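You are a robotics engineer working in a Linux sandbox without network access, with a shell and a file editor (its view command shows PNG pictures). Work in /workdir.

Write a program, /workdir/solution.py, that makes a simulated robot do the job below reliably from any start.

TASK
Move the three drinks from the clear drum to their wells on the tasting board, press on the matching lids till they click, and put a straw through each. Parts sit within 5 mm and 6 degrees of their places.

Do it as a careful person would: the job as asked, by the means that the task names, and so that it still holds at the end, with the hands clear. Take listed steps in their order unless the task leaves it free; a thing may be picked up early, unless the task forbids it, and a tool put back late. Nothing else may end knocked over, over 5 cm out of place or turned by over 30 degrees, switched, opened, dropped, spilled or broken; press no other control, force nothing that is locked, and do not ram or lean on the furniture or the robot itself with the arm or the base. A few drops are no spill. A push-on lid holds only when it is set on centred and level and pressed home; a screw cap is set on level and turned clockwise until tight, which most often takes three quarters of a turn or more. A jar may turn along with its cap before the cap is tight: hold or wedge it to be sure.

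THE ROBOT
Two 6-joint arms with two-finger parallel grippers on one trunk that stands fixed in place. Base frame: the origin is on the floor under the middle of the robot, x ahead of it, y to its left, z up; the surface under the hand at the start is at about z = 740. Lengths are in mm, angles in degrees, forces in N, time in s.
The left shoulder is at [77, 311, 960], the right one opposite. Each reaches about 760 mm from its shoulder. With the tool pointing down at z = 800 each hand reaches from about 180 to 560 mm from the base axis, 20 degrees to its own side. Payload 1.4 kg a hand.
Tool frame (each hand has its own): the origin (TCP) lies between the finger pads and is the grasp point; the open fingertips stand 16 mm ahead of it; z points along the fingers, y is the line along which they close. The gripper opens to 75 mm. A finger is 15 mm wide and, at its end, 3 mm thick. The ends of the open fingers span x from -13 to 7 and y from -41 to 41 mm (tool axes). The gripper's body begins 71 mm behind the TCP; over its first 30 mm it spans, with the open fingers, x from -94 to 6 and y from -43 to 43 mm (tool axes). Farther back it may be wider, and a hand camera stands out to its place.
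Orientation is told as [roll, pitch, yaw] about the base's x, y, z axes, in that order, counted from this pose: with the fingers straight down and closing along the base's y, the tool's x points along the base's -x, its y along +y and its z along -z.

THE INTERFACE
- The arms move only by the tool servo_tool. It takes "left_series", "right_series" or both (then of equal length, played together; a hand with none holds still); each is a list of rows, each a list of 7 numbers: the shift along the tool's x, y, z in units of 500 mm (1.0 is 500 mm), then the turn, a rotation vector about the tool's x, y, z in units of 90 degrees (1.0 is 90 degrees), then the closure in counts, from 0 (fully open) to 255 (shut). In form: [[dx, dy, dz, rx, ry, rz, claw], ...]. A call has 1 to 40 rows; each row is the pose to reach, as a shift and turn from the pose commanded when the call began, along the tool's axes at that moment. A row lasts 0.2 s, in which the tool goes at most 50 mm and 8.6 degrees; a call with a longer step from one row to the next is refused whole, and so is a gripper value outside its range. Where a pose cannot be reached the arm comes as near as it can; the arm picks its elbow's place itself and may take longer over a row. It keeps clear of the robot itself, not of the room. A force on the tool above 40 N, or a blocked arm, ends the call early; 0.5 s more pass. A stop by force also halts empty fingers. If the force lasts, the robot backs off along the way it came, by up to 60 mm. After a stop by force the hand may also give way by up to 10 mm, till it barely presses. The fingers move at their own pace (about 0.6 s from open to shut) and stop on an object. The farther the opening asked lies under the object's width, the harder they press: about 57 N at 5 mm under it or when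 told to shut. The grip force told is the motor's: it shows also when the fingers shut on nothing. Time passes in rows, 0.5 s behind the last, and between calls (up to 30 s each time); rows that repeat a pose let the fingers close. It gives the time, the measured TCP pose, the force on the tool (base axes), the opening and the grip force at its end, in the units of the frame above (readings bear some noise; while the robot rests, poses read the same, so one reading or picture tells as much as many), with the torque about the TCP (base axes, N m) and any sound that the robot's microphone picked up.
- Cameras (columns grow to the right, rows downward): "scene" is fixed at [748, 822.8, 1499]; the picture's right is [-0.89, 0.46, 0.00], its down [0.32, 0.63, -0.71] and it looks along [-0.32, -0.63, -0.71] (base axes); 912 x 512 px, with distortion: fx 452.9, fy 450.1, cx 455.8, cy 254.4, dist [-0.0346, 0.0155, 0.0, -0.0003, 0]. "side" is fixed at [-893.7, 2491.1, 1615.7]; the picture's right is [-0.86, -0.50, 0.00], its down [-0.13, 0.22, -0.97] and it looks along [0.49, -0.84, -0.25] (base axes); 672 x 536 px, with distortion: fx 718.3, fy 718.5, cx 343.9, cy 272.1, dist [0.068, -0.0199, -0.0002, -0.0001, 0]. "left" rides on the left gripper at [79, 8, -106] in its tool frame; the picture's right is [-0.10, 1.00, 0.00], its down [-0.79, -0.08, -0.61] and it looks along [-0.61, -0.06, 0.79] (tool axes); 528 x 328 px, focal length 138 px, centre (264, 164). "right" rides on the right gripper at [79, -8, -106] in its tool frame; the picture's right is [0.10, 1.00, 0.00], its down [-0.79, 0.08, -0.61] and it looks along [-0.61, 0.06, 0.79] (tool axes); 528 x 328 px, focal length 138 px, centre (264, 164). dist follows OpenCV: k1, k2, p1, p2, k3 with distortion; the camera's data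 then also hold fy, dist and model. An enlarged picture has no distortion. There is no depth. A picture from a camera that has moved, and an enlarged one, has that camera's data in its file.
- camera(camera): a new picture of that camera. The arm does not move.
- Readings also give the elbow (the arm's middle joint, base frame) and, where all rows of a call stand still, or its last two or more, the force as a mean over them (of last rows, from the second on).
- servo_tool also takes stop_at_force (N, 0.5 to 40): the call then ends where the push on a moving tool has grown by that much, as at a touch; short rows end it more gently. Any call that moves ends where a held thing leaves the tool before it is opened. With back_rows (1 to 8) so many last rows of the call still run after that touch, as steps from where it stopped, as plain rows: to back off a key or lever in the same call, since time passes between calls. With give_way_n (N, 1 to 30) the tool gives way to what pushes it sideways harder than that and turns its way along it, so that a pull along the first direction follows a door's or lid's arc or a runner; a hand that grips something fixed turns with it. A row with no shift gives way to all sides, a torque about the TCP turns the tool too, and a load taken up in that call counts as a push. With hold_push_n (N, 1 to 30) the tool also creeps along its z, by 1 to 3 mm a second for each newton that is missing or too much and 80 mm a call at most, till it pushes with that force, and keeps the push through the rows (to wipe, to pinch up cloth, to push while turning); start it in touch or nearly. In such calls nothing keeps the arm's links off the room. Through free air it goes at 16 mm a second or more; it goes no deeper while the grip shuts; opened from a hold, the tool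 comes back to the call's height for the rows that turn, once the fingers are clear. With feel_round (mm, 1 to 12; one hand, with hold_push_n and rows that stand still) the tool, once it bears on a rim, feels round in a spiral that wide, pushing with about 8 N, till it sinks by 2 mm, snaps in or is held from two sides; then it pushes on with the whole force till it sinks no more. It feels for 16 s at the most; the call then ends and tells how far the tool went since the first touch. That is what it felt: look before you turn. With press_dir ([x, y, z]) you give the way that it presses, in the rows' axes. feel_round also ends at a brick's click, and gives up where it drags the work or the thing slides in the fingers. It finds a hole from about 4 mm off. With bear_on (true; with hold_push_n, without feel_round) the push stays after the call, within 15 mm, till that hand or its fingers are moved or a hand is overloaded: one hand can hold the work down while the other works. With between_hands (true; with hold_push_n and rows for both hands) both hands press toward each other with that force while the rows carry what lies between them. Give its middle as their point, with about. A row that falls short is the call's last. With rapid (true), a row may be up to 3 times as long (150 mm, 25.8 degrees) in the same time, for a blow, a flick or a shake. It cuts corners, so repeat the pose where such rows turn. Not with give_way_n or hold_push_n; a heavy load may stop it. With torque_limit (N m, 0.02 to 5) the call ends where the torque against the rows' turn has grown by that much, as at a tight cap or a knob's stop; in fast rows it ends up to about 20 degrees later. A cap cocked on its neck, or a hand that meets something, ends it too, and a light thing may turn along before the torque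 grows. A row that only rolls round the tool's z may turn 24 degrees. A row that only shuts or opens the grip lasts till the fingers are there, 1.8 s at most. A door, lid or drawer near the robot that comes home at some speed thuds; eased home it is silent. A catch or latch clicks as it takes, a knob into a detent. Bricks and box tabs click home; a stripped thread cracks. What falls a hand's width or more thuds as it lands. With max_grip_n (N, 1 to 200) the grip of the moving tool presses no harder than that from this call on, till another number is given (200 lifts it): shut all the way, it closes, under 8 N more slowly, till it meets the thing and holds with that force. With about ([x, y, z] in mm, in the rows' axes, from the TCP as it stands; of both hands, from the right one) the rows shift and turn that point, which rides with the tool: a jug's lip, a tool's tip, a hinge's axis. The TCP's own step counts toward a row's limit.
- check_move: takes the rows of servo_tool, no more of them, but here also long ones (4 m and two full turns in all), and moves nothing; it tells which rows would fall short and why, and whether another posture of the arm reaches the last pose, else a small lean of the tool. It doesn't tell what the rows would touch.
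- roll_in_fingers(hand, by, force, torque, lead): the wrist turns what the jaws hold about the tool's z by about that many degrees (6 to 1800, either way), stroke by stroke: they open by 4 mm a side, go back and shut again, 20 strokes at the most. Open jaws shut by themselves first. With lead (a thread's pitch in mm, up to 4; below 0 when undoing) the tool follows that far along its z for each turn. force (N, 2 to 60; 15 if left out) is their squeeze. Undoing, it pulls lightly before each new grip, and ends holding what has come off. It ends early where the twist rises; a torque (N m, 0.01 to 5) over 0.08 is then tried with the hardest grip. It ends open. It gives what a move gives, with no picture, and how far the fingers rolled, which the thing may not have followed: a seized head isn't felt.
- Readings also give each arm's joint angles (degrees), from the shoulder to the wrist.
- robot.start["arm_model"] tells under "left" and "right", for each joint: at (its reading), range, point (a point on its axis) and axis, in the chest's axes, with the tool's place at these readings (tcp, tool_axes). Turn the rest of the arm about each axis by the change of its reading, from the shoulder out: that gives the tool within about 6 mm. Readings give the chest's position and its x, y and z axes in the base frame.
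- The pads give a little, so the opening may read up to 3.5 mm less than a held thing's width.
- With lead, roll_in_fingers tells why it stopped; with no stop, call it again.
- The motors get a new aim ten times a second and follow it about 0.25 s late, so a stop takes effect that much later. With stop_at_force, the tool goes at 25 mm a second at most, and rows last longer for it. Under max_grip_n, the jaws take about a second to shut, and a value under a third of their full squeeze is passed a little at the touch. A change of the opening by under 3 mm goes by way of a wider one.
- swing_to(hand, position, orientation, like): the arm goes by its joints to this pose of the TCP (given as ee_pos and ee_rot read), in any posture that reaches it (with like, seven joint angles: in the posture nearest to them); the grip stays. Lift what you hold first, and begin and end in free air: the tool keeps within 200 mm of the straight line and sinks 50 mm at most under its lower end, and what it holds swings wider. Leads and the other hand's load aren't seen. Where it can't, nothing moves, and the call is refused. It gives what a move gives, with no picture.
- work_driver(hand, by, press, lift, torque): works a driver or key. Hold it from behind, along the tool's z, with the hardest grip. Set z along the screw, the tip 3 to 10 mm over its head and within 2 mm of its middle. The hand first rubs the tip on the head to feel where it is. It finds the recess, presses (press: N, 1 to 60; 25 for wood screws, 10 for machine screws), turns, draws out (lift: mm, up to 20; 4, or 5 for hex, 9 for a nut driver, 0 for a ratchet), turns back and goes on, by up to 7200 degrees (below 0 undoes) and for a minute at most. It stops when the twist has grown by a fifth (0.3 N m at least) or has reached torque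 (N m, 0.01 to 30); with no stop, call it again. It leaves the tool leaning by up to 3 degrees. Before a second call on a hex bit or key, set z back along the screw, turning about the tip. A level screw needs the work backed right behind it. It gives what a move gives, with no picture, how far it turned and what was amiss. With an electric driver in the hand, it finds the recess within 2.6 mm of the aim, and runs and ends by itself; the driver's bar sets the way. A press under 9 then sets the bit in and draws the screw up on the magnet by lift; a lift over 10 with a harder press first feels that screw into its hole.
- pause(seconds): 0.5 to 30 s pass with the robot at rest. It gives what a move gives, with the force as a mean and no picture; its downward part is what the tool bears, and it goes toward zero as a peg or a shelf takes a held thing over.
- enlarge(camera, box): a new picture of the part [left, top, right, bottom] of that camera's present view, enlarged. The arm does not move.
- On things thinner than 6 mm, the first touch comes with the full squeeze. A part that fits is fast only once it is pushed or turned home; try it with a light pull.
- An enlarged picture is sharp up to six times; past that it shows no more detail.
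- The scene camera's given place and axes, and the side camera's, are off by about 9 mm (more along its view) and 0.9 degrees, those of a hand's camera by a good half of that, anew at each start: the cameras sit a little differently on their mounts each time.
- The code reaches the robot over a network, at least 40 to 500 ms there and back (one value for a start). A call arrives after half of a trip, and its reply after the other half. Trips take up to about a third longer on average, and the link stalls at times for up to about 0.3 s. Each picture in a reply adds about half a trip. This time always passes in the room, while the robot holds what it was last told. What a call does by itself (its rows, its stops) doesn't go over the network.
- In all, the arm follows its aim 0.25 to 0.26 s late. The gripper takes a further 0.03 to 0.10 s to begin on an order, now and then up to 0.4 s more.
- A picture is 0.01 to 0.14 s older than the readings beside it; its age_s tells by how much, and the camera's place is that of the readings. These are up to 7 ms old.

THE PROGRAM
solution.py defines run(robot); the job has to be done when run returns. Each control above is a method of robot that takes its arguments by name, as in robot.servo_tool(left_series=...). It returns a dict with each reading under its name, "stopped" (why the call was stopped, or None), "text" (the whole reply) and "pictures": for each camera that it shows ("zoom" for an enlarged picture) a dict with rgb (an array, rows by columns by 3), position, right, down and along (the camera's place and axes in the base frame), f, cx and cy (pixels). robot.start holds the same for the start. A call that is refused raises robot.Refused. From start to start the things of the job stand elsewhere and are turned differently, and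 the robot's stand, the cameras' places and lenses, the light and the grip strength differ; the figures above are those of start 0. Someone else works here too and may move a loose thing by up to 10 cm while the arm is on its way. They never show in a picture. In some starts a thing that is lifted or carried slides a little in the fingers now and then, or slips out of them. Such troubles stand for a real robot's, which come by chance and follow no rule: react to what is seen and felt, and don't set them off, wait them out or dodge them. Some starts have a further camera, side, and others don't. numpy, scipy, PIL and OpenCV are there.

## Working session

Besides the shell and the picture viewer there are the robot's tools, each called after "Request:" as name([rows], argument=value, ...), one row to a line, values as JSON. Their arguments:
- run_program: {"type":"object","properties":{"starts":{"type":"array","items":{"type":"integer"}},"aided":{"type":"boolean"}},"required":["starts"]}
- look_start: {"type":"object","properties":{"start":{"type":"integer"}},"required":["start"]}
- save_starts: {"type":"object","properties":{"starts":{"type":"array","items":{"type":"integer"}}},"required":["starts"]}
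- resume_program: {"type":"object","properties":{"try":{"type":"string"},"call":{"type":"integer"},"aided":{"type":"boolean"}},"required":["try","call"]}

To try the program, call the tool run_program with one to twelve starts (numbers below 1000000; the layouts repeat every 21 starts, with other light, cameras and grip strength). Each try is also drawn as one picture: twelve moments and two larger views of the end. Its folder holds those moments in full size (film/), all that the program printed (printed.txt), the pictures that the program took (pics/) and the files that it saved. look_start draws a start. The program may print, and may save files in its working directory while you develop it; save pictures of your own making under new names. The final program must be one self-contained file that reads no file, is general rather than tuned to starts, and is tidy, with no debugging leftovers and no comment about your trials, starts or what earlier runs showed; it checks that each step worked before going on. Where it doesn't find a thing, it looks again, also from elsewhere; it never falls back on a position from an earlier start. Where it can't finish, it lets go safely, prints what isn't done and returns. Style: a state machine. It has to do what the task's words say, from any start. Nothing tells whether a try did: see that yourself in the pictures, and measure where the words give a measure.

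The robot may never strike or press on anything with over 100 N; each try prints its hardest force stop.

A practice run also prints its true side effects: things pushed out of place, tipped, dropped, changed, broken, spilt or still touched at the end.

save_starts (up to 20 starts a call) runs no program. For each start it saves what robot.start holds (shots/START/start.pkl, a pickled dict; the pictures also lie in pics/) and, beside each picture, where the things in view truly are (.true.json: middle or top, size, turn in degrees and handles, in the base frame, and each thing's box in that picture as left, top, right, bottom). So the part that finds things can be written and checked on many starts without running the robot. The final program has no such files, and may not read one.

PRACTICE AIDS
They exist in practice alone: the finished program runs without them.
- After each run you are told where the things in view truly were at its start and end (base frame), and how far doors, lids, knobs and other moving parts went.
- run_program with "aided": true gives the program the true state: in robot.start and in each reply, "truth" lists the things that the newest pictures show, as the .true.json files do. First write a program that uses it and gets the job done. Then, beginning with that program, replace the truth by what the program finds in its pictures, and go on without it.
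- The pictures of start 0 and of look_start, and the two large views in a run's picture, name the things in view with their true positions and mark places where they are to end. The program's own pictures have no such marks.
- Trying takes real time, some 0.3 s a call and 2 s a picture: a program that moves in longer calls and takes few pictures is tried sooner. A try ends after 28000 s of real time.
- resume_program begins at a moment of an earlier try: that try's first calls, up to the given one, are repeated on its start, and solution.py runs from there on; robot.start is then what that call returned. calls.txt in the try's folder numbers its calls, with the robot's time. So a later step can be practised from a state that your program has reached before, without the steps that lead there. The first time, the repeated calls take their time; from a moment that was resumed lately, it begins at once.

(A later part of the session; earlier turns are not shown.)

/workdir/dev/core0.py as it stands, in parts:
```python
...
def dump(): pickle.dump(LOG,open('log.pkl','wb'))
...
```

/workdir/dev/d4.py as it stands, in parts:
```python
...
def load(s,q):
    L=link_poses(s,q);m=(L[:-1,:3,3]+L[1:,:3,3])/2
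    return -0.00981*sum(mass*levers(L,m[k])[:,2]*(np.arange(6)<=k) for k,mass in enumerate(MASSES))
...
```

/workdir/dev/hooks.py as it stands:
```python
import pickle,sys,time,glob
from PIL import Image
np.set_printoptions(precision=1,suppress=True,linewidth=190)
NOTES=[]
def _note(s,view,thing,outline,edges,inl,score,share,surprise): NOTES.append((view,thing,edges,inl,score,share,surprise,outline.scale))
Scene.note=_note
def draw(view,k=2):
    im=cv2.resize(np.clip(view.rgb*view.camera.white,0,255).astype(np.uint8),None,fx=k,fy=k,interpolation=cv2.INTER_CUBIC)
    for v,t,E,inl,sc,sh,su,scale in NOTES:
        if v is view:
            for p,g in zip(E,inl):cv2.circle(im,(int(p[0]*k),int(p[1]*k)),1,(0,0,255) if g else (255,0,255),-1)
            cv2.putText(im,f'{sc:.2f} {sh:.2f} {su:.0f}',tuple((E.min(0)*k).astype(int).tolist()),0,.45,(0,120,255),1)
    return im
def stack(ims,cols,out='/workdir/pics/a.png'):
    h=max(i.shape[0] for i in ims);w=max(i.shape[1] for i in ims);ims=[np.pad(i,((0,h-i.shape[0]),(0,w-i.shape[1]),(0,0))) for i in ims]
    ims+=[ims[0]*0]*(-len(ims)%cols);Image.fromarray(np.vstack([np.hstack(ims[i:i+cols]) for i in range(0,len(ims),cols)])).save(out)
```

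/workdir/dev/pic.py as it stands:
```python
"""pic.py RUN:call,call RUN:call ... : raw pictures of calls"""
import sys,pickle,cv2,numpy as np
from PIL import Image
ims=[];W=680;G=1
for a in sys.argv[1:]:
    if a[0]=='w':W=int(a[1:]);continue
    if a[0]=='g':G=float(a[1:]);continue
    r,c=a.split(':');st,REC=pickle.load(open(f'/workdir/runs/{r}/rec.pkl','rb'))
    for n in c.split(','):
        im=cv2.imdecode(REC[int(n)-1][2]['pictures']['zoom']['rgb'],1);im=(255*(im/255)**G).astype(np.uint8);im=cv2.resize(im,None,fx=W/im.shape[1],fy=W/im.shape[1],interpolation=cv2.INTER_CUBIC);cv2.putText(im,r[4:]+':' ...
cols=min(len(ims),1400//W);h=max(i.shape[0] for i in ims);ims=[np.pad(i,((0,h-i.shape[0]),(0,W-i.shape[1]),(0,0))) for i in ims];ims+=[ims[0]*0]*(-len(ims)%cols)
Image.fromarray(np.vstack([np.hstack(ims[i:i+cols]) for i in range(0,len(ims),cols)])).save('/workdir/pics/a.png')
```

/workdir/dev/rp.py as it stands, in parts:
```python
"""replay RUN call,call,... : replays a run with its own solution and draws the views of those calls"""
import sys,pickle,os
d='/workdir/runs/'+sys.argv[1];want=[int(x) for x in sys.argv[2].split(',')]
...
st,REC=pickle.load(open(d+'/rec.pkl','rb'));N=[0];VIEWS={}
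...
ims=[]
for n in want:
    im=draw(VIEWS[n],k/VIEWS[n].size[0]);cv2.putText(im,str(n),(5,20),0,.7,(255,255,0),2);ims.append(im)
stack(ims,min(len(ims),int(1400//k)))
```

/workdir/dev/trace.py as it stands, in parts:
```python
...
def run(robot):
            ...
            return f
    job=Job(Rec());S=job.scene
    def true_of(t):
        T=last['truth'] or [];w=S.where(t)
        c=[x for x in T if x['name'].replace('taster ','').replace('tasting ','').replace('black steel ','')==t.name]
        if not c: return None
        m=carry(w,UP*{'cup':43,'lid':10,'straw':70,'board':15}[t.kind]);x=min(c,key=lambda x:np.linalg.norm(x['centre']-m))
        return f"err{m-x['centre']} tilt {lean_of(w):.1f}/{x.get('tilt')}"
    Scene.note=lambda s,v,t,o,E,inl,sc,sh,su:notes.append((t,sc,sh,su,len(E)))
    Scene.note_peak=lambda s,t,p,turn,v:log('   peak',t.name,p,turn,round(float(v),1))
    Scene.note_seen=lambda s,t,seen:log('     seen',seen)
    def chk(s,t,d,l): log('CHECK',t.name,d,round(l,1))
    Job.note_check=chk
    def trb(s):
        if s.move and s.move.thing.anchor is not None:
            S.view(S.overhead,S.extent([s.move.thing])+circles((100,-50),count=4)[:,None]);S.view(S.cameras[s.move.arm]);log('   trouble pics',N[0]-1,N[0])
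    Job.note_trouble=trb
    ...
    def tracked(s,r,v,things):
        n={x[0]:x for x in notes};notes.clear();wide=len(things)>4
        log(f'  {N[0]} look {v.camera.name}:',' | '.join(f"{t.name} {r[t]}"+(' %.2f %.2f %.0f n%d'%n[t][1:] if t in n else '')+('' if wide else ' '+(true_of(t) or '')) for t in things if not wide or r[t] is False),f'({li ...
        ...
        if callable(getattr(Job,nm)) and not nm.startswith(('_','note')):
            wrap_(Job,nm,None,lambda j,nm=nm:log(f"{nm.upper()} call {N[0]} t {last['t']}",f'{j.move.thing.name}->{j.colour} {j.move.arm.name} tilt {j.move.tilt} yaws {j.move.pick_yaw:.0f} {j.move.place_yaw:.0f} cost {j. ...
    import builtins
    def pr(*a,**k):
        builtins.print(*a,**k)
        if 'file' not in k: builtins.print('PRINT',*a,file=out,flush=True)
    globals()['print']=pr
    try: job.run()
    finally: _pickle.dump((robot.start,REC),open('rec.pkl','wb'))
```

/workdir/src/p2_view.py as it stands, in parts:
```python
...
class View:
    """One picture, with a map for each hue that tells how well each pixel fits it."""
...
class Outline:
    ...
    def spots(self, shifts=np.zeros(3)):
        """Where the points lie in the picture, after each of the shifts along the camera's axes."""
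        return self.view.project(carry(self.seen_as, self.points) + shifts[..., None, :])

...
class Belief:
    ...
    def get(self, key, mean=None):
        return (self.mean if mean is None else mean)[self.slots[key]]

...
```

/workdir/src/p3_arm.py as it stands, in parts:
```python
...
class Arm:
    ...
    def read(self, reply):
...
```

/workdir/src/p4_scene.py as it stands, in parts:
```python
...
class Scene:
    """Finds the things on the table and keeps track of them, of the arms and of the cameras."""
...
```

Request:
run_program(starts=[4,6,7,10], aided=true)

```text
start 4: the program ran to its end; ended at 600 s after 390 calls; force stops 0; side effects: none; picture: runs/022_start4/film.png
truly, at the start (base frame, mm): tasting board middle [456.0, 164.0, 755.0], turned -109.0 degrees; cola taster cup middle [428.0, 497.0, 797.0], turned 122.0 degrees; black steel straw middle [530.0, -85.0, 816.0], turned -90.0 degrees; orange taster cup middle [538.0, 431.0, 797.0], turned 57.0 degrees; black steel straw middle [530.0, -130.0, 816.0], turned -90.0 degrees; lime taster cup middle [623.0, 238.0, 783.0], turned -94.0 degrees; black steel straw middle [530.0, -175.0, 816.0], turned -90.0 degrees; red taster lid middle [474.0, -214.0, 750.0], turned -92.0 degrees; orange taster lid middle [381.0, -231.0, 750.0], turned 38.0 degrees; green taster lid middle [435.0, -116.0, 750.0], turned -88.0 degrees
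truly, at the end (base frame, mm): tasting board middle [456.0, 164.0, 755.0], turned -109.0 degrees; cola taster cup middle [491.0, 243.0, 791.0], turned 99.0 degrees; black steel straw middle [491.0, 243.0, 822.0], turned -57.0 degrees; orange taster cup middle [463.0, 162.0, 791.0], turned -18.0 degrees; black steel straw middle [463.0, 162.0, 822.0], turned -65.0 degrees; lime taster cup middle [436.0, 82.0, 791.0], turned -144.0 degrees; black steel straw middle [435.0, 82.0, 822.0], turned -59.0 degrees; red taster lid middle [491.0, 243.0, 839.0], turned -62.0 degrees; orange taster lid middle [463.0, 162.0, 839.0], turned 74.0 degrees; green taster lid middle [436.0, 82.0, 839.0], turned -57.0 degrees
Done: three drinks in their wells, with lids and straws.

start 6: the program ran to its end; ended at 792 s after 532 calls; force stops 0; side effects: taster lime lid is still touched; picture: runs/022_start6/film.png
truly, at the start (base frame, mm): tasting board middle [500.0, 50.0, 755.0], turned -156.0 degrees; cola taster cup middle [537.0, 374.0, 797.0], turned 143.0 degrees; black steel straw middle [530.0, -135.0, 816.0], turned -90.0 degrees; orange taster cup middle [407.0, 373.0, 797.0], turned 28.0 degrees; black steel straw middle [530.0, -180.0, 816.0], turned -90.0 degrees; lime taster cup middle [349.0, 275.0, 783.0], turned -90.0 degrees; black steel straw middle [530.0, -225.0, 816.0], turned -90.0 degrees; red taster lid middle [595.0, -248.0, 750.0], turned 3.0 degrees; orange taster lid middle [410.0, -141.0, 750.0], turned 155.0 degrees; green taster lid middle [429.0, -250.0, 750.0], turned -179.0 degrees
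truly, at the end (base frame, mm): tasting board middle [500.0, 50.0, 755.0], turned -156.0 degrees; cola taster cup middle [581.0, 76.0, 791.0], turned 111.0 degrees; black steel straw middle [530.0, -135.0, 816.0], turned -90.0 degrees; orange taster cup middle [503.0, 42.0, 791.0], turned -3.0 degrees; black steel straw middle [530.0, -180.0, 816.0], turned -90.0 degrees; lime taster cup middle [470.0, -123.0, 783.0], turned -123.0 degrees; black steel straw middle [530.0, -225.0, 816.0], turned -90.0 degrees; red taster lid middle [581.0, 76.0, 839.0], turned -34.0 degrees; orange taster lid middle [503.0, 42.0, 839.0], turned 176.0 degrees; green taster lid middle [469.0, -123.0, 831.0], turned -170.0 degrees; tasting leaflet middle [806.0, 127.0, 873.0], turned -92.0 degrees
check: the lime cup is not where it should be
enter: the lime cup is not where it should be
enter: the lime cup is not where it should be
enter: the lime cup is not where it should be
enter: the lime cup is not where it should be
enter: the lime cup is not where it should be
enter: the right hand does not settle
enter: the green lid is not where it should be
recover: the green lid is not where it should be
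recover: the green lid is not where it should be
recover: the green lid is not where it should be
recover: there is no place to set the green lid down
Not done: the lime drink's lid, the cola drink's straw, the orange drink's straw, the lime drink's straw.

start 7: the program ran to its end; ended at 731 s after 480 calls; force stops 0; side effects: taster cola lid is still touched; picture: runs/022_start7/film.png
truly, at the start (base frame, mm): tasting board middle [419.0, 39.0, 755.0], turned -84.0 degrees; cola taster cup middle [386.0, 410.0, 797.0], turned 88.0 degrees; black steel straw middle [430.0, -135.0, 816.0], turned -90.0 degrees; orange taster cup middle [416.0, 542.0, 783.0], turned -112.0 degrees; black steel straw middle [430.0, -180.0, 816.0], turned -90.0 degrees; lime taster cup middle [317.0, 231.0, 783.0], turned 75.0 degrees; black steel straw middle [430.0, -225.0, 816.0], turned -90.0 degrees; red taster lid middle [326.0, -310.0, 750.0], turned 3.0 degrees; orange taster lid middle [272.0, 41.0, 750.0], turned -8.0 degrees; green taster lid middle [528.0, -170.0, 750.0], turned 153.0 degrees; tasting leaflet middle [632.0, 120.0, 873.0], turned -95.0 degrees
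truly, at the end (base frame, mm): tasting board middle [426.0, 33.0, 755.0], turned -86.0 degrees; cola taster cup middle [398.0, 135.0, 828.0], turned 52.0 degrees; black steel straw middle [430.0, -135.0, 816.0], turned -90.0 degrees; orange taster cup middle [416.0, 542.0, 783.0], turned -112.0 degrees; black steel straw middle [430.0, -180.0, 816.0], turned -90.0 degrees; lime taster cup middle [442.0, -50.0, 791.0], turned 56.0 degrees; black steel straw middle [430.0, -225.0, 816.0], turned -90.0 degrees; red taster lid middle [426.0, 121.0, 865.0], turned 63.0 degrees; orange taster lid middle [272.0, 41.0, 750.0], turned -8.0 degrees; green taster lid middle [442.0, -50.0, 839.0], turned 128.0 degrees; tasting leaflet middle [632.0, 120.0, 873.0], turned -95.0 degrees
grasp: the orange cup is not where it should be
grasp: the orange cup is not where it should be
grasp: the orange cup is not where it should be
grasp: the orange cup is not where it should be
grasp: the orange cup is not where it should be
grasp: the orange cup is not where it should be
check: the lime cup is not where it should be
grasp: the right arm stopped: stopped in row 8 (right hand): the held thing left the tool; the commanded pose is now the measured one
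check: the cola cup is not where it should be
enter: the cola cup is not where it should be
enter: the cola cup is not where it should be
enter: the cola cup is not where it should be
enter: the cola cup is not where it should be
enter: the cola cup is not where it should be
enter: the cola cup is not where it should be
recover: the red lid is not where it should be
recover: the red lid is not where it should be
recover: the red lid is not where it should be
recover: the red lid is not where it should be
recover: the red lid is not where it should be
Not done: the orange drink's cup, the cola drink's lid, the orange drink's lid, the lime drink's lid, the cola drink's straw, the orange drink's straw, the lime drink's straw.

start 10: the program ran to its end; ended at 2618 s after 2341 calls; force stops 0; side effects: taster straw2 is still touched; picture: runs/022_start10/film.png
truly, at the start (base frame, mm): tasting board middle [370.0, 31.0, 755.0], turned 179.0 degrees; cola taster cup middle [211.0, 248.0, 783.0], turned -43.0 degrees; black steel straw middle [380.0, -135.0, 816.0], turned -90.0 degrees; orange taster cup middle [477.0, 292.0, 783.0], turned -39.0 degrees; black steel straw middle [380.0, -180.0, 816.0], turned -90.0 degrees; lime taster cup middle [337.0, 449.0, 797.0], turned -40.0 degrees; black steel straw middle [380.0, -225.0, 816.0], turned -90.0 degrees; red taster lid middle [297.0, -368.0, 750.0], turned -34.0 degrees; orange taster lid middle [279.0, -130.0, 750.0], turned 27.0 degrees; green taster lid middle [451.0, -178.0, 750.0], turned -93.0 degrees; tasting leaflet middle [664.0, 139.0, 873.0], turned -88.0 degrees
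truly, at the end (base frame, mm): tasting board middle [370.0, 31.0, 755.0], turned 179.0 degrees; cola taster cup middle [211.0, 248.0, 783.0], turned -43.0 degrees; black steel straw middle [380.0, -135.0, 816.0], turned -90.0 degrees; orange taster cup middle [371.0, 22.0, 791.0], turned -41.0 degrees; black steel straw middle [380.0, -180.0, 816.0], turned -90.0 degrees; lime taster cup middle [280.0, 14.0, 795.0], turned -132.0 degrees; black steel straw middle [377.0, -225.0, 868.0], turned -89.0 degrees; red taster lid middle [297.0, -368.0, 750.0], turned -34.0 degrees; orange taster lid middle [279.0, -130.0, 750.0], turned 27.0 degrees; green taster lid middle [271.0, -3.0, 839.0], turned -58.0 degrees
grasp: the left hand does not settle
grasp: the left hand does not settle
grasp: the left hand does not settle
grasp: the left hand does not settle
grasp: the left hand does not settle
grasp: the left hand does not settle
grasp: the right hand does not settle
grasp: the right hand does not settle
grasp: the right hand does not settle
grasp: the right hand does not settle
grasp: the right hand does not settle
grasp: the right hand does not settle
grasp: the green lid is not where it should be
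enter: the straw has not found its way in
sink: the green lid is not where it should be
enter: the green lid is not where it should be
enter: the green lid is not where it should be
enter: the green lid is not where it should be
enter: the green lid is not where it should be
enter: the right hand does not settle
enter: the right hand does not settle
enter: the right hand does not settle
enter: the right hand does not settle
enter: the right hand does not settle
enter: the right hand does not settle
Not done: the cola drink's cup, the cola drink's lid, the orange drink's lid, the cola drink's straw, the orange drink's straw, the lime drink's straw.
```

```bash
cd /workdir && cat > ctx.sh <<'E'
#!/bin/bash
# ctx.sh RUN k before after : lines round the k-th PRINT
n=$(grep -n '^PRINT' /workdir/runs/$1/trace.txt | sed -n "$2p" | cut -d: -f1); sed -n "$((n-$3)),$((n+${4:-1}))p" /workdir/runs/$1/trace.txt | cut -c1-190
E
chmod +x ctx.sh; ./ctx.sh 022_start6 1 24 22
```

```text
  310 travel right [409.1   6.3 878.6] part-target [-0.3 -2.5 23.8] lean 0.3 w 32.3
  312 look right: board True 0.68 0.95 2 n134 err[-15.1   1.3   0.2] tilt 0.2/0 | block True 0.93 0.90 5 n42  
  312 look scene: board True 0.84 0.99 0 n177 err[-15.1   1.3   0.2] tilt 0.2/0 | block None  
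ENTER call 312 t 419.2 
  313 look right: lime cup True 0.68 0.73 0 n70 err[-14.4   2.4   0.2] tilt 0.1/0 | green lid True 0.99 0.97 0 n96 err[-15.    1.    0.5] tilt 0.8/1 
  314 look scene: lime cup None err[-14.5   2.5   0.2] tilt 0.0/0 | green lid True 0.99 0.97 2 n30 err[-14.9   1.4  -0.1] tilt 1.0/1 
  316 poise False part-target [ 1.9  1.6 12.7] lean 1.1 w 32.3
  317 look right: lime cup True 0.71 0.77 4 n69 err[-14.3   2.3   0.2] tilt 0.0/0 | green lid True 1.00 0.96 0 n96 err[-15.    1.6   0.4] tilt 1.2/1 
  318 look scene: lime cup None err[-14.4   2.3   0.2] tilt 0.0/0 | green lid True 0.99 0.97 0 n31 err[-14.9   1.7   0.3] tilt 1.1/1 
  318 poise True part-target [ 1.6  2.6 13.1] lean 1.1 w 32.3
  319 lower  part-target [-0.2  2.   5. ] lean 0.3 w 32.3
  320 lower  part-target [-0.4  2.1  4.7] lean 0.2 w 32.3
  321 look right: lime cup True 0.82 0.86 4 n63 err[-14.6   2.5   0.1] tilt 0.1/0 | green lid True 0.98 1.00 0 n96 err[-15.4   2.    0. ] tilt 0.4/0 
  322 look scene: lime cup None err[-14.6   2.5   0.2] tilt 0.0/0 | green lid True 0.80 0.86 1 n29 err[-15.4   2.    0.1] tilt 0.4/0 
PRESS call 322 t 428.0 
  323 press 6 part-target [-0.4  0.3  5.1] lean 0.1 w 32.3
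   TEXT 324 heard: snap
  324 press 18 part-target [-1.4 -0.3  0.7] lean 0.5 w 32.3
LET_GO call 324 t 434.6 
  325 grip 50.0 grip-part [-1.1  0.8  1. ] w 50.4
  326 glide  grip-part [-1.2  0.4 30.2] w 50.4
CHECK call 326 t 438.2 
  327 look right: lime cup False 0.46 0.55 4 n55 err[-13.6   3.4   0.2] tilt 0.0/0 | green lid True 0.81 0.77 1 n92 err[-15.5   3.1   0.1] tilt 0.6/0 
  328 look scene: lime cup None err[-13.7   3.4   0.2] tilt 0.0/0 | green lid True 0.87 0.84 1 n32 err[-15.4   2.8   0.4] tilt 0.5/0 
PRINT check: the lime cup is not where it should be
   trouble pics 329 330
RECOVER call 330 t 438.2 
  331 grip 50.0 grip-part [ 0.9  0.8 30.1] w 50.4
  332 travel right [ 238.8 -290.  1050.6] grip-part [-167.9 -298.7  196.2] w 50.4
SURVEY call 332 t 445.0 
  336 travel left [ 372.   129.3 1058.1]  w 49.8
  338 travel left [ 240.7  290.1 1050.9]  w 49.8
  339 travel right [ 369.6 -128.4 1056.3]  w 50.4
  341 travel right [ 240.8 -289.  1050.9]  w 50.4
  341 look scene: board True 0.71 0.98 0 n180 err[-15.3   1.2   0.2] tilt 0.2/0 | block True 0.80 0.83 0 n58  
  341 look left: board True 0.57 0.80 0 n246 err[-15.4   1.2   0.2] tilt 0.2/0 | block True 0.55 0.99 0 n67  
  341 look right: board True 0.59 0.80 1 n184 err[-15.3   1.1   0.2] tilt 0.2/0 | block True 0.67 0.92 0 n85  
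  341 look left: board True 0.66 0.99 1 n205 err[-15.3   1.    0.2] tilt 0.2/0 | block True 0.74 1.00 0 n82  
  341 look right: board True 0.70 0.85 1 n154 err[-15.3   1.    0.2] tilt 0.2/0 | block True 0.72 0.99 0 n85  
CHOOSE call 341 t 458.9 
REACH call 341 t 458.9 green lid->green right tilt 24.0 yaws 42 41 cost 0.0 final True
  342 travel right [406.9   6.5 879.5] grip-part [-0.2 -0.6 25. ] w 50.4
  344 look right: board True 0.63 0.92 4 n139 err[-15.7   1.    0.2] tilt 0.2/0 | block True 0.93 0.93 1 n43  
  344 look scene: board True 0.85 0.98 0 n178 err[-15.6   1.    0.2] tilt 0.2/0 | block None  
GRASP call 344 t 464.4 
  345 look right: green lid True 0.81 0.79 2 n96 err[-15.4   1.8  -0.1] tilt 0.5/0 
  346 glide  grip-part [-0.7 -0.1 13.7] w 50.4
```

```bash
cd /workdir && cat >> dev/trace.py <<'E'
E
python3 - <<'E'
s=open('/workdir/dev/trace.py').read()
s=s.replace("Scene.note=lambda s,v,t,o,E,inl,sc,sh,su:notes.append((t,sc,sh,su,len(E)))","""FITS={}
    def note(s,v,t,o,E,inl,sc,sh,su):
        notes.append((t,sc,sh,su,len(E)));FITS.setdefault(v.n,[]).append((t.name,E,inl,sc,sh,su,o.spots()))
    Scene.note=note
    _vi=View.__init__
    def vi(s,*a): _vi(s,*a);s.n=N[0]
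    View.__init__=vi""")
s=s.replace("finally: _pickle.dump((robot.start,REC),open('rec.pkl','wb'))","finally: _pickle.dump((robot.start,REC),open('rec.pkl','wb'));_pickle.dump(FITS,open('fits.pkl','wb'))")
s=s.replace("wide=len(things)>4","wide=len(things)>3 or S.block in things and S.board in things")
open('/workdir/dev/trace.py','w').write(s)
s=open('/workdir/dev/pic.py').read()
s=s.replace("    for n in c.split(','):","    F=pickle.load(open(f'/workdir/runs/{r}/fits.pkl','rb')) if os.path.exists(f'/workdir/runs/{r}/fits.pkl') else {}\n    for n in c.split(','):").replace("import sys,","import os,sys,")
s=s.replace("im=cv2.resize(im,None,","k=W/im.shape[1];im=cv2.resize(im,None,").replace(";ims.append(im)\n",""";ims.append(im)
        for nm,E,inl,sc,sh,su,sp in F.get(int(n),[]):
            for p,q,g in zip(E,sp if len(sp)==len(E) else E,inl):cv2.circle(im,tuple(((p if g else q)*k).astype(int).tolist()),1,(0,0,255) if g else (255,0,255),-1)
            cv2.putText(im,f'{sc:.2f} {sh:.2f} {su:.0f}',tuple((E.min(0)*k).astype(int).tolist()),0,.45,(0,120,255),1)
""")
open('/workdir/dev/pic.py','w').write(s)
E
./ctx.sh 022_start7 1 10 1; echo; ./ctx.sh 022_start7 8 12 8; echo;  ./ctx.sh 022_start10 1 26 1; (OMP_NUM_THREADS=1 python3 dev/rp.py 022_start6 313,321,327,328 700)
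```

```text
  87 travel left [411.6 540.9 863.1] grip-part [-0.9  0.6 43.5] w 74.6
  89 look left:  (1 ok)
  89 look scene:  (6 ok)
GRASP call 89 t 144.5 
  90 look left: orange cup True 0.30 0.66 0 n106 err[-4.   1.1  0.3] tilt 0.0/0 
  91 glide  grip-part [ 0.2  0.6 29.6] w 74.6
  92 look left: orange cup True 0.29 0.57 1 n106 err[-4.1  1.2  0.3] tilt 0.0/0 
  93 glide  grip-part [0.3 0.8 1.8] w 74.6
  94 look left: orange cup False 0.21 0.39 2 n108 err[-4.1  1.2  0.3] tilt 0.0/0 
  95 look scene: orange cup None err[-4.1  1.2  0.3] tilt 0.0/0 
PRINT grasp: the orange cup is not where it should be
   trouble pics 96 97

  274 look right: green lid True 0.82 0.78 0 n93 err[-5.4  0.7 -0.4] tilt 0.2/0 
  275 glide  grip-part [-2.4 -1.1 13.7] w 49.9
  276 look right: green lid True 0.81 0.79 1 n95 err[-5.5  0.7 -0.4] tilt 0.2/0 
  277 glide  grip-part [-1.2  0.1  6.3] w 49.9
  278 look right: green lid True 0.79 0.77 11 n88 err[-5.5  0.9 -0.4] tilt 0.2/0 
  280 poise False grip-part [1.5 1.1 6.4] w 49.9
  281 look right: green lid True 0.80 0.78 7 n92 err[-5.5  0.7 -0.4] tilt 0.2/0 
  281 poise True grip-part [1.5 1.9 6.8] w 49.9
  282 lower  grip-part [0.5 1.2 0.2] w 49.9
  283 look right: green lid True 0.78 0.77 0 n87 err[-5.4  0.7 -0.4] tilt 0.2/0 
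  284 grip 0 grip-part [1.  0.9 1. ] w 32.0
   TEXT 285 stopped in row 8 (right hand): the held thing left the tool; the commanded pose is now the measured one
PRINT grasp: the right arm stopped: stopped in row 8 (right hand): the held thing left the tool; the commanded pose is now the measured one
   trouble pics 286 287
RECOVER call 287 t 458.6 
  288 grip 50.0 part-target [ 1.3  0.8 29.3] lean 0.3 w 49.6
  289 travel right [ 240.  -290.  1051.3] part-target [-190.4 -246.7  195.6] lean 1.3 w 49.6
SURVEY call 289 t 465.1 
  293 travel left [ 370.8  128.5 1056.6]  w 74.6
  295 travel left [ 240.3  287.2 1051.3]  w 74.6
  296 travel right [ 370.2 -130.7 1058.8]  w 49.6

CHOOSE call 15 t 21.4 
REACH call 15 t 21.4 cola cup->red left tilt 0.0 yaws -58 -88 cost 3.6 final True
  16 travel left [197.7 254.5 866.8] grip-part [ 0.5  0.2 46.8] w 75.0
  18 look left:  (4 ok)
  18 look scene:  (8 ok)
GRASP call 18 t 46.1 
  19 look left: cola cup True 0.67 0.85 1 n93 err[-11.5   2.5  -0.1] tilt 0.0/0 
  20 glide  grip-part [ 0.3  1.5 37.8] w 75.0
  21 look left: cola cup True 0.67 0.89 1 n96 err[-11.4   2.7  -0.1] tilt 0.0/0 
  22 glide  grip-part [ 0.5  1.2 38.1] w 75.0
  23 look left: cola cup True 0.69 0.88 2 n96 err[-11.3   2.6  -0.1] tilt 0.1/0 
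  32 poise False grip-part [-65.1  32.7  80.5] w 75.0
  33 look left: cola cup True 0.64 0.89 1 n44 err[-11.3   2.6  -0.1] tilt 0.1/0 
  42 poise False grip-part [-64.   31.8  80.9] w 75.0
  43 look left: cola cup True 0.64 0.84 1 n45 err[-11.4   2.6  -0.1] tilt 0.1/0 
  52 poise False grip-part [-63.6  32.   80.9] w 75.0
  53 look left: cola cup True 0.66 0.84 0 n45 err[-11.4   2.6  -0.1] tilt 0.1/0 
  62 poise False grip-part [-63.3  31.6  81.4] w 75.0
  63 look left: cola cup True 0.65 0.86 0 n44 err[-11.4   2.7  -0.1] tilt 0.1/0 
  72 poise False grip-part [-62.8  31.4  81.6] w 75.0
  73 look left: cola cup True 0.67 0.84 0 n44 err[-11.4   2.7  -0.1] tilt 0.1/0 
  82 poise False grip-part [-62.2  31.1  82. ] w 75.0
  83 look left: cola cup True 0.68 0.82 0 n44 err[-11.4   2.6  -0.1] tilt 0.1/0 
  92 poise False grip-part [-62.3  31.2  82.2] w 75.0
  93 look left: cola cup True 0.65 0.84 0 n44 err[-11.4   2.6  -0.1] tilt 0.1/0 
  102 poise False grip-part [-62.1  31.2  82.2] w 75.0
PRINT grasp: the left hand does not settle
   trouble pics 103 104
check: the lime cup is not where it should be
```

View /workdir/pics/a.png

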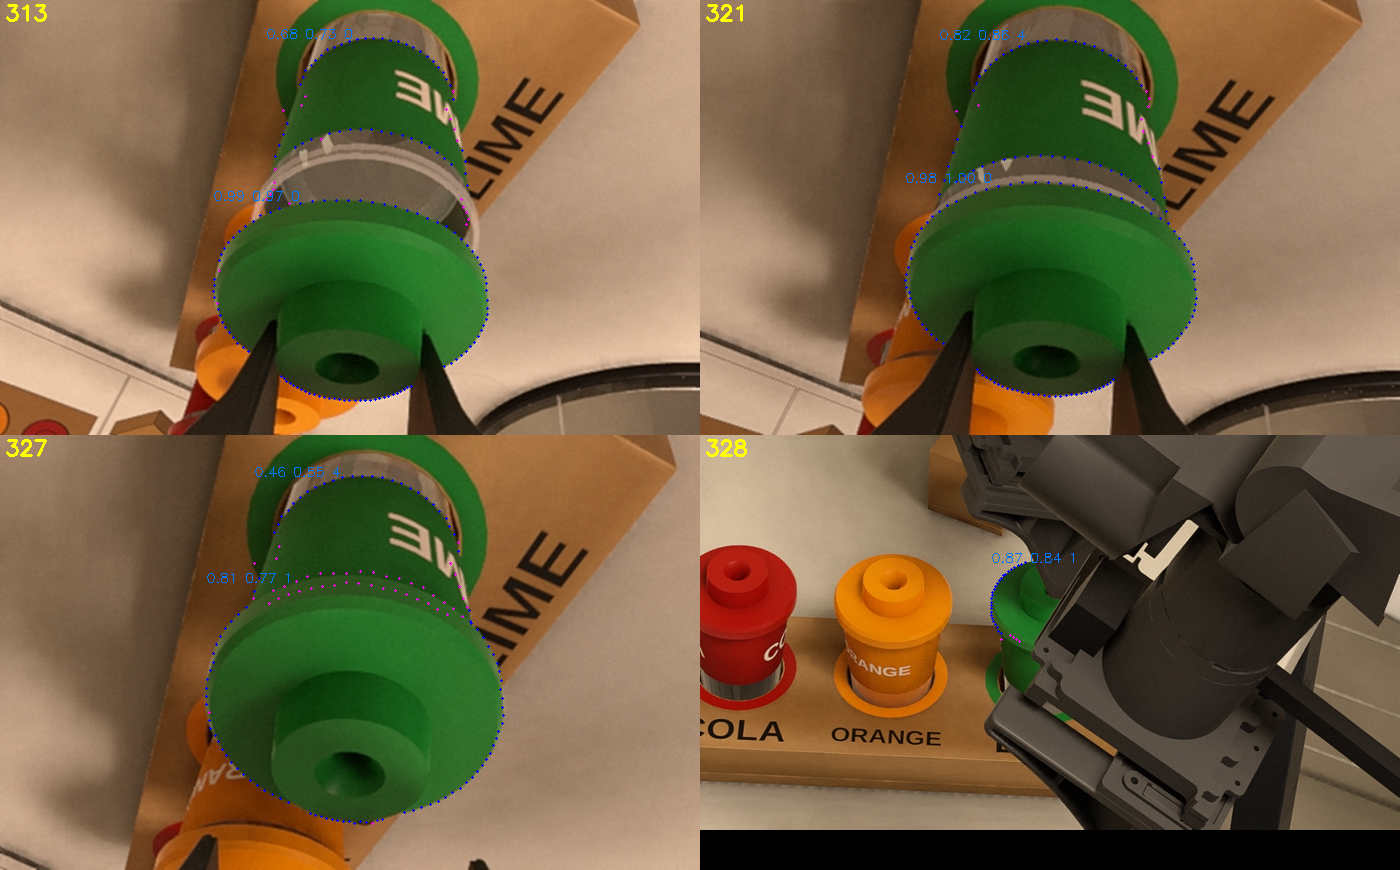

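```bash
cd /workdir && grep -E "^REACH|travel right" runs/022_start10/trace.txt | awk '/lid/{f=1} f' | head -8 | cut -c1-200; ./ctx.sh 022_start10 7 26 0 | head -16; grep -n "travel right" runs/022_start10/trace.txt | head -20; cat dev/x5.py; grep -n -A12 "^SURVEY call 289" runs/022_start7/trace.txt | tail -4;  grep -n -A22 "^SURVEY call 289" runs/022_start7/trace.txt | tail -10 | cut -c1-200
```

```text
REACH call 773 t 817.6 orange lid->orange right tilt 24.0 yaws 41 48 cost 1.2 final True
  776 travel right [ 258.8 -129.4  797.6] grip-part [-3.7 -3.9 32.6] w 49.9
  867 travel right [ 239.9 -288.8 1052.9] grip-part [ -22.8 -165.4  287.8] w 49.9
  874 travel right [ 373.6 -126.6 1055. ]  w 49.9
  876 travel right [ 238.  -290.  1050.8]  w 49.9
REACH call 876 t 929.0 orange lid->orange right tilt 24.0 yaws 41 48 cost 1.2 final True
  877 travel right [ 252.2 -135.6  796.7] grip-part [-10.8 -10.3  31.6] w 49.9
  968 travel right [ 242.6 -291.7 1053.8] grip-part [ -19.5 -168.1  288.6] w 49.9
  775 grip 50.0 grip-part [ -24.8 -164.1  286.5] w 49.9
  776 travel right [ 258.8 -129.4  797.6] grip-part [-3.7 -3.9 32.6] w 49.9
  778 look right:  (4 ok)
  778 look scene:  (6 ok)
GRASP call 778 t 830.5 
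  779 look right: orange lid False 0.85 0.79 178 n90 err[-14.9   6.    0.1] tilt 0.0/0 
  780 look scene: orange lid True 0.96 0.97 1 n68 err[-14.9   5.9   0.1] tilt 0.0/0 
  781 glide  grip-part [-0.9 -1.8 32.8] w 49.9
  782 look right: orange lid True 0.91 0.92 7 n93 err[-14.7   6.4   0.1] tilt 0.0/0 
  783 glide  grip-part [-4.8 -3.3 31.2] w 49.9
  784 look right: orange lid True 0.94 0.96 12 n93 err[-15.    6.6   0.1] tilt 0.0/0 
  793 poise False grip-part [-39.8 -32.5  22.2] w 49.9
  794 look right: orange lid True 0.88 0.99 3 n79 err[-14.8   6.5   0.1] tilt 0.0/0 
  803 poise False grip-part [-68.8 -55.5  28. ] w 49.9
  804 look right: orange lid True 0.93 0.98 2 n82 err[-14.7   6.4   0.1] tilt 0.1/0 
  813 poise False grip-part [-69.3 -56.   27.4] w 49.9
3:  6 travel right [ 238.8 -289.5 1053.5]  w 75.0
6:  13 travel right [ 370.  -129.5 1058.4]  w 75.0
7:  15 travel right [ 239.8 -289.8 1051.2]  w 75.0
61:  114 travel right [ 370.1 -131.1 1057.6]  w 75.0
62:  116 travel right [ 240.9 -290.1 1051.3]  w 75.0
104:  214 travel right [ 370.1 -131.1 1059.1]  w 75.0
105:  216 travel right [ 241.3 -288.3 1051.2]  w 75.0
147:  314 travel right [ 369.4 -129.8 1058.1]  w 75.0
148:  316 travel right [ 240.9 -289.3 1051.2]  w 75.0
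190:  414 travel right [ 369.9 -129.5 1057.9]  w 75.0
191:  416 travel right [ 240.2 -290.8 1050.8]  w 75.0
233:  514 travel right [ 370.1 -129.5 1057.9]  w 75.0
234:  516 travel right [ 241.3 -289.6 1052.4]  w 75.0
250:  520 travel right [ 399.  -399.3 1047.5]  w 75.0
251:  522 travel right [ 239.6 -291.9 1051.2]  w 75.0
269:  526 travel right [ 479.4 -199.6 1036.3]  w 75.0
270:  528 travel right [ 241.8 -289.5 1052.6]  w 75.0
290:  532 travel right [ 300.4 -198.8 1038.1]  w 75.0
291:  534 travel right [ 238.4 -290.8 1050.7]  w 75.0
339:  632 travel right [ 370.7 -128.6 1059.1]  w 75.0

def run(robot):
    np.set_printoptions(precision=2,suppress=True,linewidth=200)
    B=Belief();a=Arm(robot,'left',B)
    def chk(q):
        s=inverse(link_poses(1,a.aim)[-1])@link_poses(1,np.array(q,float))[-1]
        r=robot.check_move(left_series=[np.r_[s[:3,3]/500,turn_of(s)/90,0].tolist()]);print('CHK',np.array(q),{k:v for k,v in r.items() if v})
    def go(q,tag):
        q=np.array(q,float);n=int(np.ceil(abs(q-a.joints).max()/4));q0=a.joints
        a.follow([q0+(q-q0)*k/n for k in range(1,n+1)])
        print(tag,q,a.joints-q,[l for l in a.reply['text'].split('\n') if not l.startswith(('t:','left_','right_','chest','truth'))])
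    chk(a.aim)
    for j,v in((3,86.5),(3,87.5),(3,95),(4,85),(4,89),(5,-116),(5,-120)):
        q=a.aim.copy();q[j]=v;chk(q)
    home=[0,30,60,40,0,0];go(home,'home')
    for v in(36,30,27,24,21,18,15):
        chk([0,35,v,50,0,0]);go([0,35,v,50,0,0],v);go(home,'home')
    for p,yaw,t in(((211,248,900),0,0),((211,248,900),70,0),((180,260,930),70,0),((200,260,930),0,0),((160,260,930),0,0),((330,-60,950),-40,10),((350,-130,950),-40,10),((350,-180,950),-40,10)):
        print(p,yaw);chk(joints_for(1,tool_pose(p,yaw,t)))
376-  298 look right: orange cup False 0.14 0.51 1 n81 (2 ok)
377-   peak green lid [ 538. -160.  740.] 0 0.3
378-     seen [False, None, False, False, False]
379-   peak green lid [526.  52. 740.] 0 0.2
380-     seen [False, None, None, False, False]
381-   peak green lid [ 506. -124.  740.] 0 0.2
382-     seen [False, None, None, None, False]
383-   peak green lid [ 606. -100.  740.] 0 0.2
384-     seen [None, None, None, None, False]
385-  299 travel left [ 398.   401.  1046.7]  w 74.6
386-  301 travel left [ 241.5  288.5 1051.3]  w 74.6
387-  302 travel right [ 399.1 -401.7 1046.4]  w 49.6
388-  304 travel right [ 240.6 -291.1 1052.5]  w 49.6
389-  304 look scene:  (5 ok)
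```

```bash
cd /workdir && python3 dev/pic.py w460 022_start7:94,96,283,286,287 022_start10:23,103
```

```text
(no output)
```

View /workdir/pics/a.png

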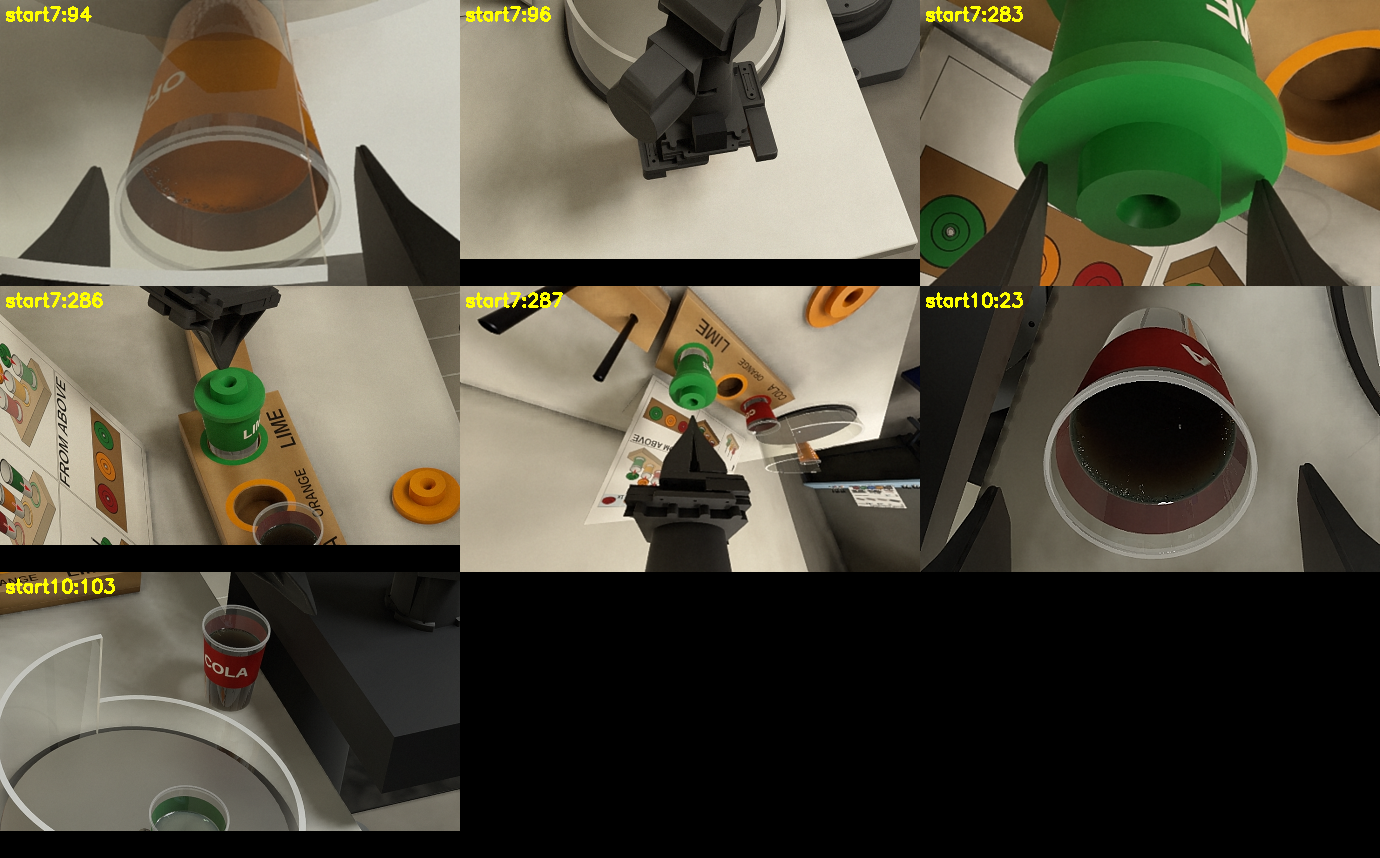

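```bash
cd /workdir && python3 - <<'E'
import pickle,numpy as np
np.set_printoptions(precision=1,suppress=True,linewidth=200)
st,REC=pickle.load(open('runs/022_start10/rec.pkl','rb'))
for a,ns in(('left',(16,20,22,24,25,26,27,28)),('right',(776,781,783,785,786,787,788,789,793,803))):
    for n in ns:
        k,kw,r=REC[n-1];print(n,np.array(kw[a+'_series'][-1][:6])*([500]*3+[90]*3),r[a+'_joint angles'],r[a+'_ee_pos'],r[a+'_ee_rot'],r[a+'_wrist_force'],r['t'])
print([j['range'] for j in st['arm_model']['left']['joints']] if 'joints' in st['arm_model']['left'] else st['arm_model']['left'])
E
```

```text
16 [112.1 -47.  163.8  14.5  18.   54.1] [25.9, -15.0, 0.0, 144.1, 47.6, 86.9, -30.0] [205.7, 243.9, 863.7] [-1.0, -4.4, -55.9] [0.8, 0.2, 0.7] 46.1
20 [ 1.3 -2.4 13.6 -0.1  0.2 -0. ] [26.3, -14.2, 0.0, 145.5, 45.4, 87.1, -29.5] [204.3, 243.6, 856.1] [-0.9, -4.3, -55.8] [0.3, 3.0, 2.9] 48.3
22 [ 2.7  0.4 30.6  0.   0.1 -0. ] [26.3, -14.2, 0.0, 145.5, 45.3, 87.1, -29.4] [204.5, 243.5, 856.0] [-0.9, -4.4, -55.8] [1.1, 2.2, 3.1] 49.3
24 [-0.4  0.2  0.  -0.   0.  -0. ] [26.3, -14.2, 0.0, 145.5, 45.4, 87.1, -29.4] [204.4, 243.5, 856.2] [-0.9, -4.3, -55.8] [0.6, 1.3, 1.4] 50.2
25 [0. 0. 0. 0. 0. 0.] [26.5, -15.8, 0.0, 142.5, 51.4, 87.0, -29.1] [199.9, 244.4, 873.4] [-1.7, -3.1, -55.7] [1.2, 0.3, -1.6] 51.6
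26 [ 0.  0.  0.  0. -0.  0.] [26.8, -16.3, 0.0, 141.6, 55.0, 87.6, -28.1] [191.6, 248.7, 880.0] [-2.2, -0.9, -54.9] [1.0, -0.7, 2.5] 54.7
27 [ 0.  -0.  -0.  -0.   0.  -0.1] [27.1, -16.2, 0.0, 141.9, 56.5, 87.9, -27.6] [184.3, 252.5, 880.0] [-2.8, 0.9, -54.7] [0.4, 0.8, 2.7] 58.6
28 [-0.  -0.   0.   0.   0.   0.1] [27.0, -16.0, 0.0, 142.9, 57.9, 87.6, -28.0] [173.4, 257.3, 877.8] [-4.4, 3.1, -55.0] [0.0, -0.2, 3.1] 62.6
776 [ 94.6 179.  234.2 -18.3  -2.6 -36.6] [39.8, 3.8, 0.0, 147.4, 2.7, 90.8, 0.4] [272.2, -125.8, 802.4] [-0.6, -26.1, 39.4] [0.4, -0.3, 3.4] 830.5
781 [ 7.5  1.1 11.7 -0.  -0.3  0.1] [39.8, 3.8, 0.0, 147.4, 1.8, 90.8, 0.4] [274.6, -123.8, 803.3] [-0.6, -27.0, 39.4] [0.1, 0.2, 2.2] 832.4
783 [ 3.3  0.8  8.1 -0.1 -0.  -0. ] [40.2, 3.8, 0.0, 147.8, 1.9, 90.9, 0.5] [271.3, -123.9, 802.2] [-0.6, -26.6, 39.6] [1.9, 0.1, 0.7] 833.7
785 [-3.6  1.   1.9 -0.1 -1.3  0.1] [40.9, 1.2, 0.0, 148.1, 5.2, 90.9, 0.6] [262.4, -127.7, 808.0] [-0.6, -25.5, 40.2] [1.4, -1.3, 4.8] 835.7
786 [ 0.   0.2 -0.  -0.  -0.  -0. ] [41.0, 0.7, 0.0, 149.2, 6.3, 91.2, 0.8] [254.3, -135.0, 804.5] [-0.9, -23.9, 40.1] [0.1, -0.3, 3.4] 838.2
787 [-0.4 -0.1  0.   0.  -0.   0. ] [40.8, -0.1, 0.0, 151.2, 6.8, 91.2, 0.8] [243.5, -145.0, 799.3] [-0.9, -22.1, 39.9] [0.0, 1.4, 3.1] 841.0
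788 [ 0.4  0.2 -0.  -0.   0.  -0. ] [40.0, 0.5, 0.0, 151.3, 7.3, 90.7, 0.0] [242.1, -150.2, 796.3] [-0.7, -20.9, 40.0] [-3.2, -0.2, 3.0] 843.8
789 [ 0.  -0.2  0.  -0.   0.   0. ] [39.8, 0.6, 0.0, 151.2, 7.4, 90.8, -0.1] [242.6, -150.6, 796.4] [-0.9, -20.8, 40.0] [-0.2, -2.5, 2.9] 846.5
793 [-0.  -0.2  0.   0.  -0.   0. ] [40.3, 3.3, 0.0, 149.5, 9.8, 90.9, 0.6] [237.3, -152.4, 790.8] [-0.8, -17.4, 39.7] [-2.1, 0.9, 4.1] 859.0
803 [ 0.  -0.1  0.   0.   0.   0. ] [40.2, 1.6, 0.0, 149.4, 19.5, 91.0, 0.7] [210.2, -176.2, 794.6] [-0.9, -9.5, 39.5] [1.6, 2.9, -2.2] 866.3
{'at': [46.09, 19.96, 0.0, 84.15, 74.7, 90.85, 45.11], 'range': [[-148.0, 173.0], [-88.0, 118.0], [0.0, 0.0], [2.0, 175.0], [-88.0, 88.0], [2.0, 178.0], [-118.0, 118.0]], 'point': [[60.0, 300.0, -40.9], [73.9, 285.6, 0.0], [73.9, 285.6, 0.0], [136.3, 220.6, 248.1], [311.3, 38.9, 246.6], [339.7, 9.4, 173.5], [313.2, 37.7, 137.4]], 'axis': [[0.0, 0.0, -1.0], [0.7205, 0.6935, 0.0], [0.0, 0.0, 0.0], [0.7205, 0.6935, 0.0], [0.7205, 0.6935, 0.0], [0.6933, -0.7203, 0.0208], [-0.0251, 0.0047, 0.9997]], 'slides': [False, False, False, False, False, False, False], 'tcp': [272.6, 37.8, 5.3], 'tool_axes': [[-0.9995, 0.017, -0.0252], [0.0171, 0.9998, -0.0043], [0.0251, -0.0047, -0.9997]]}
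```

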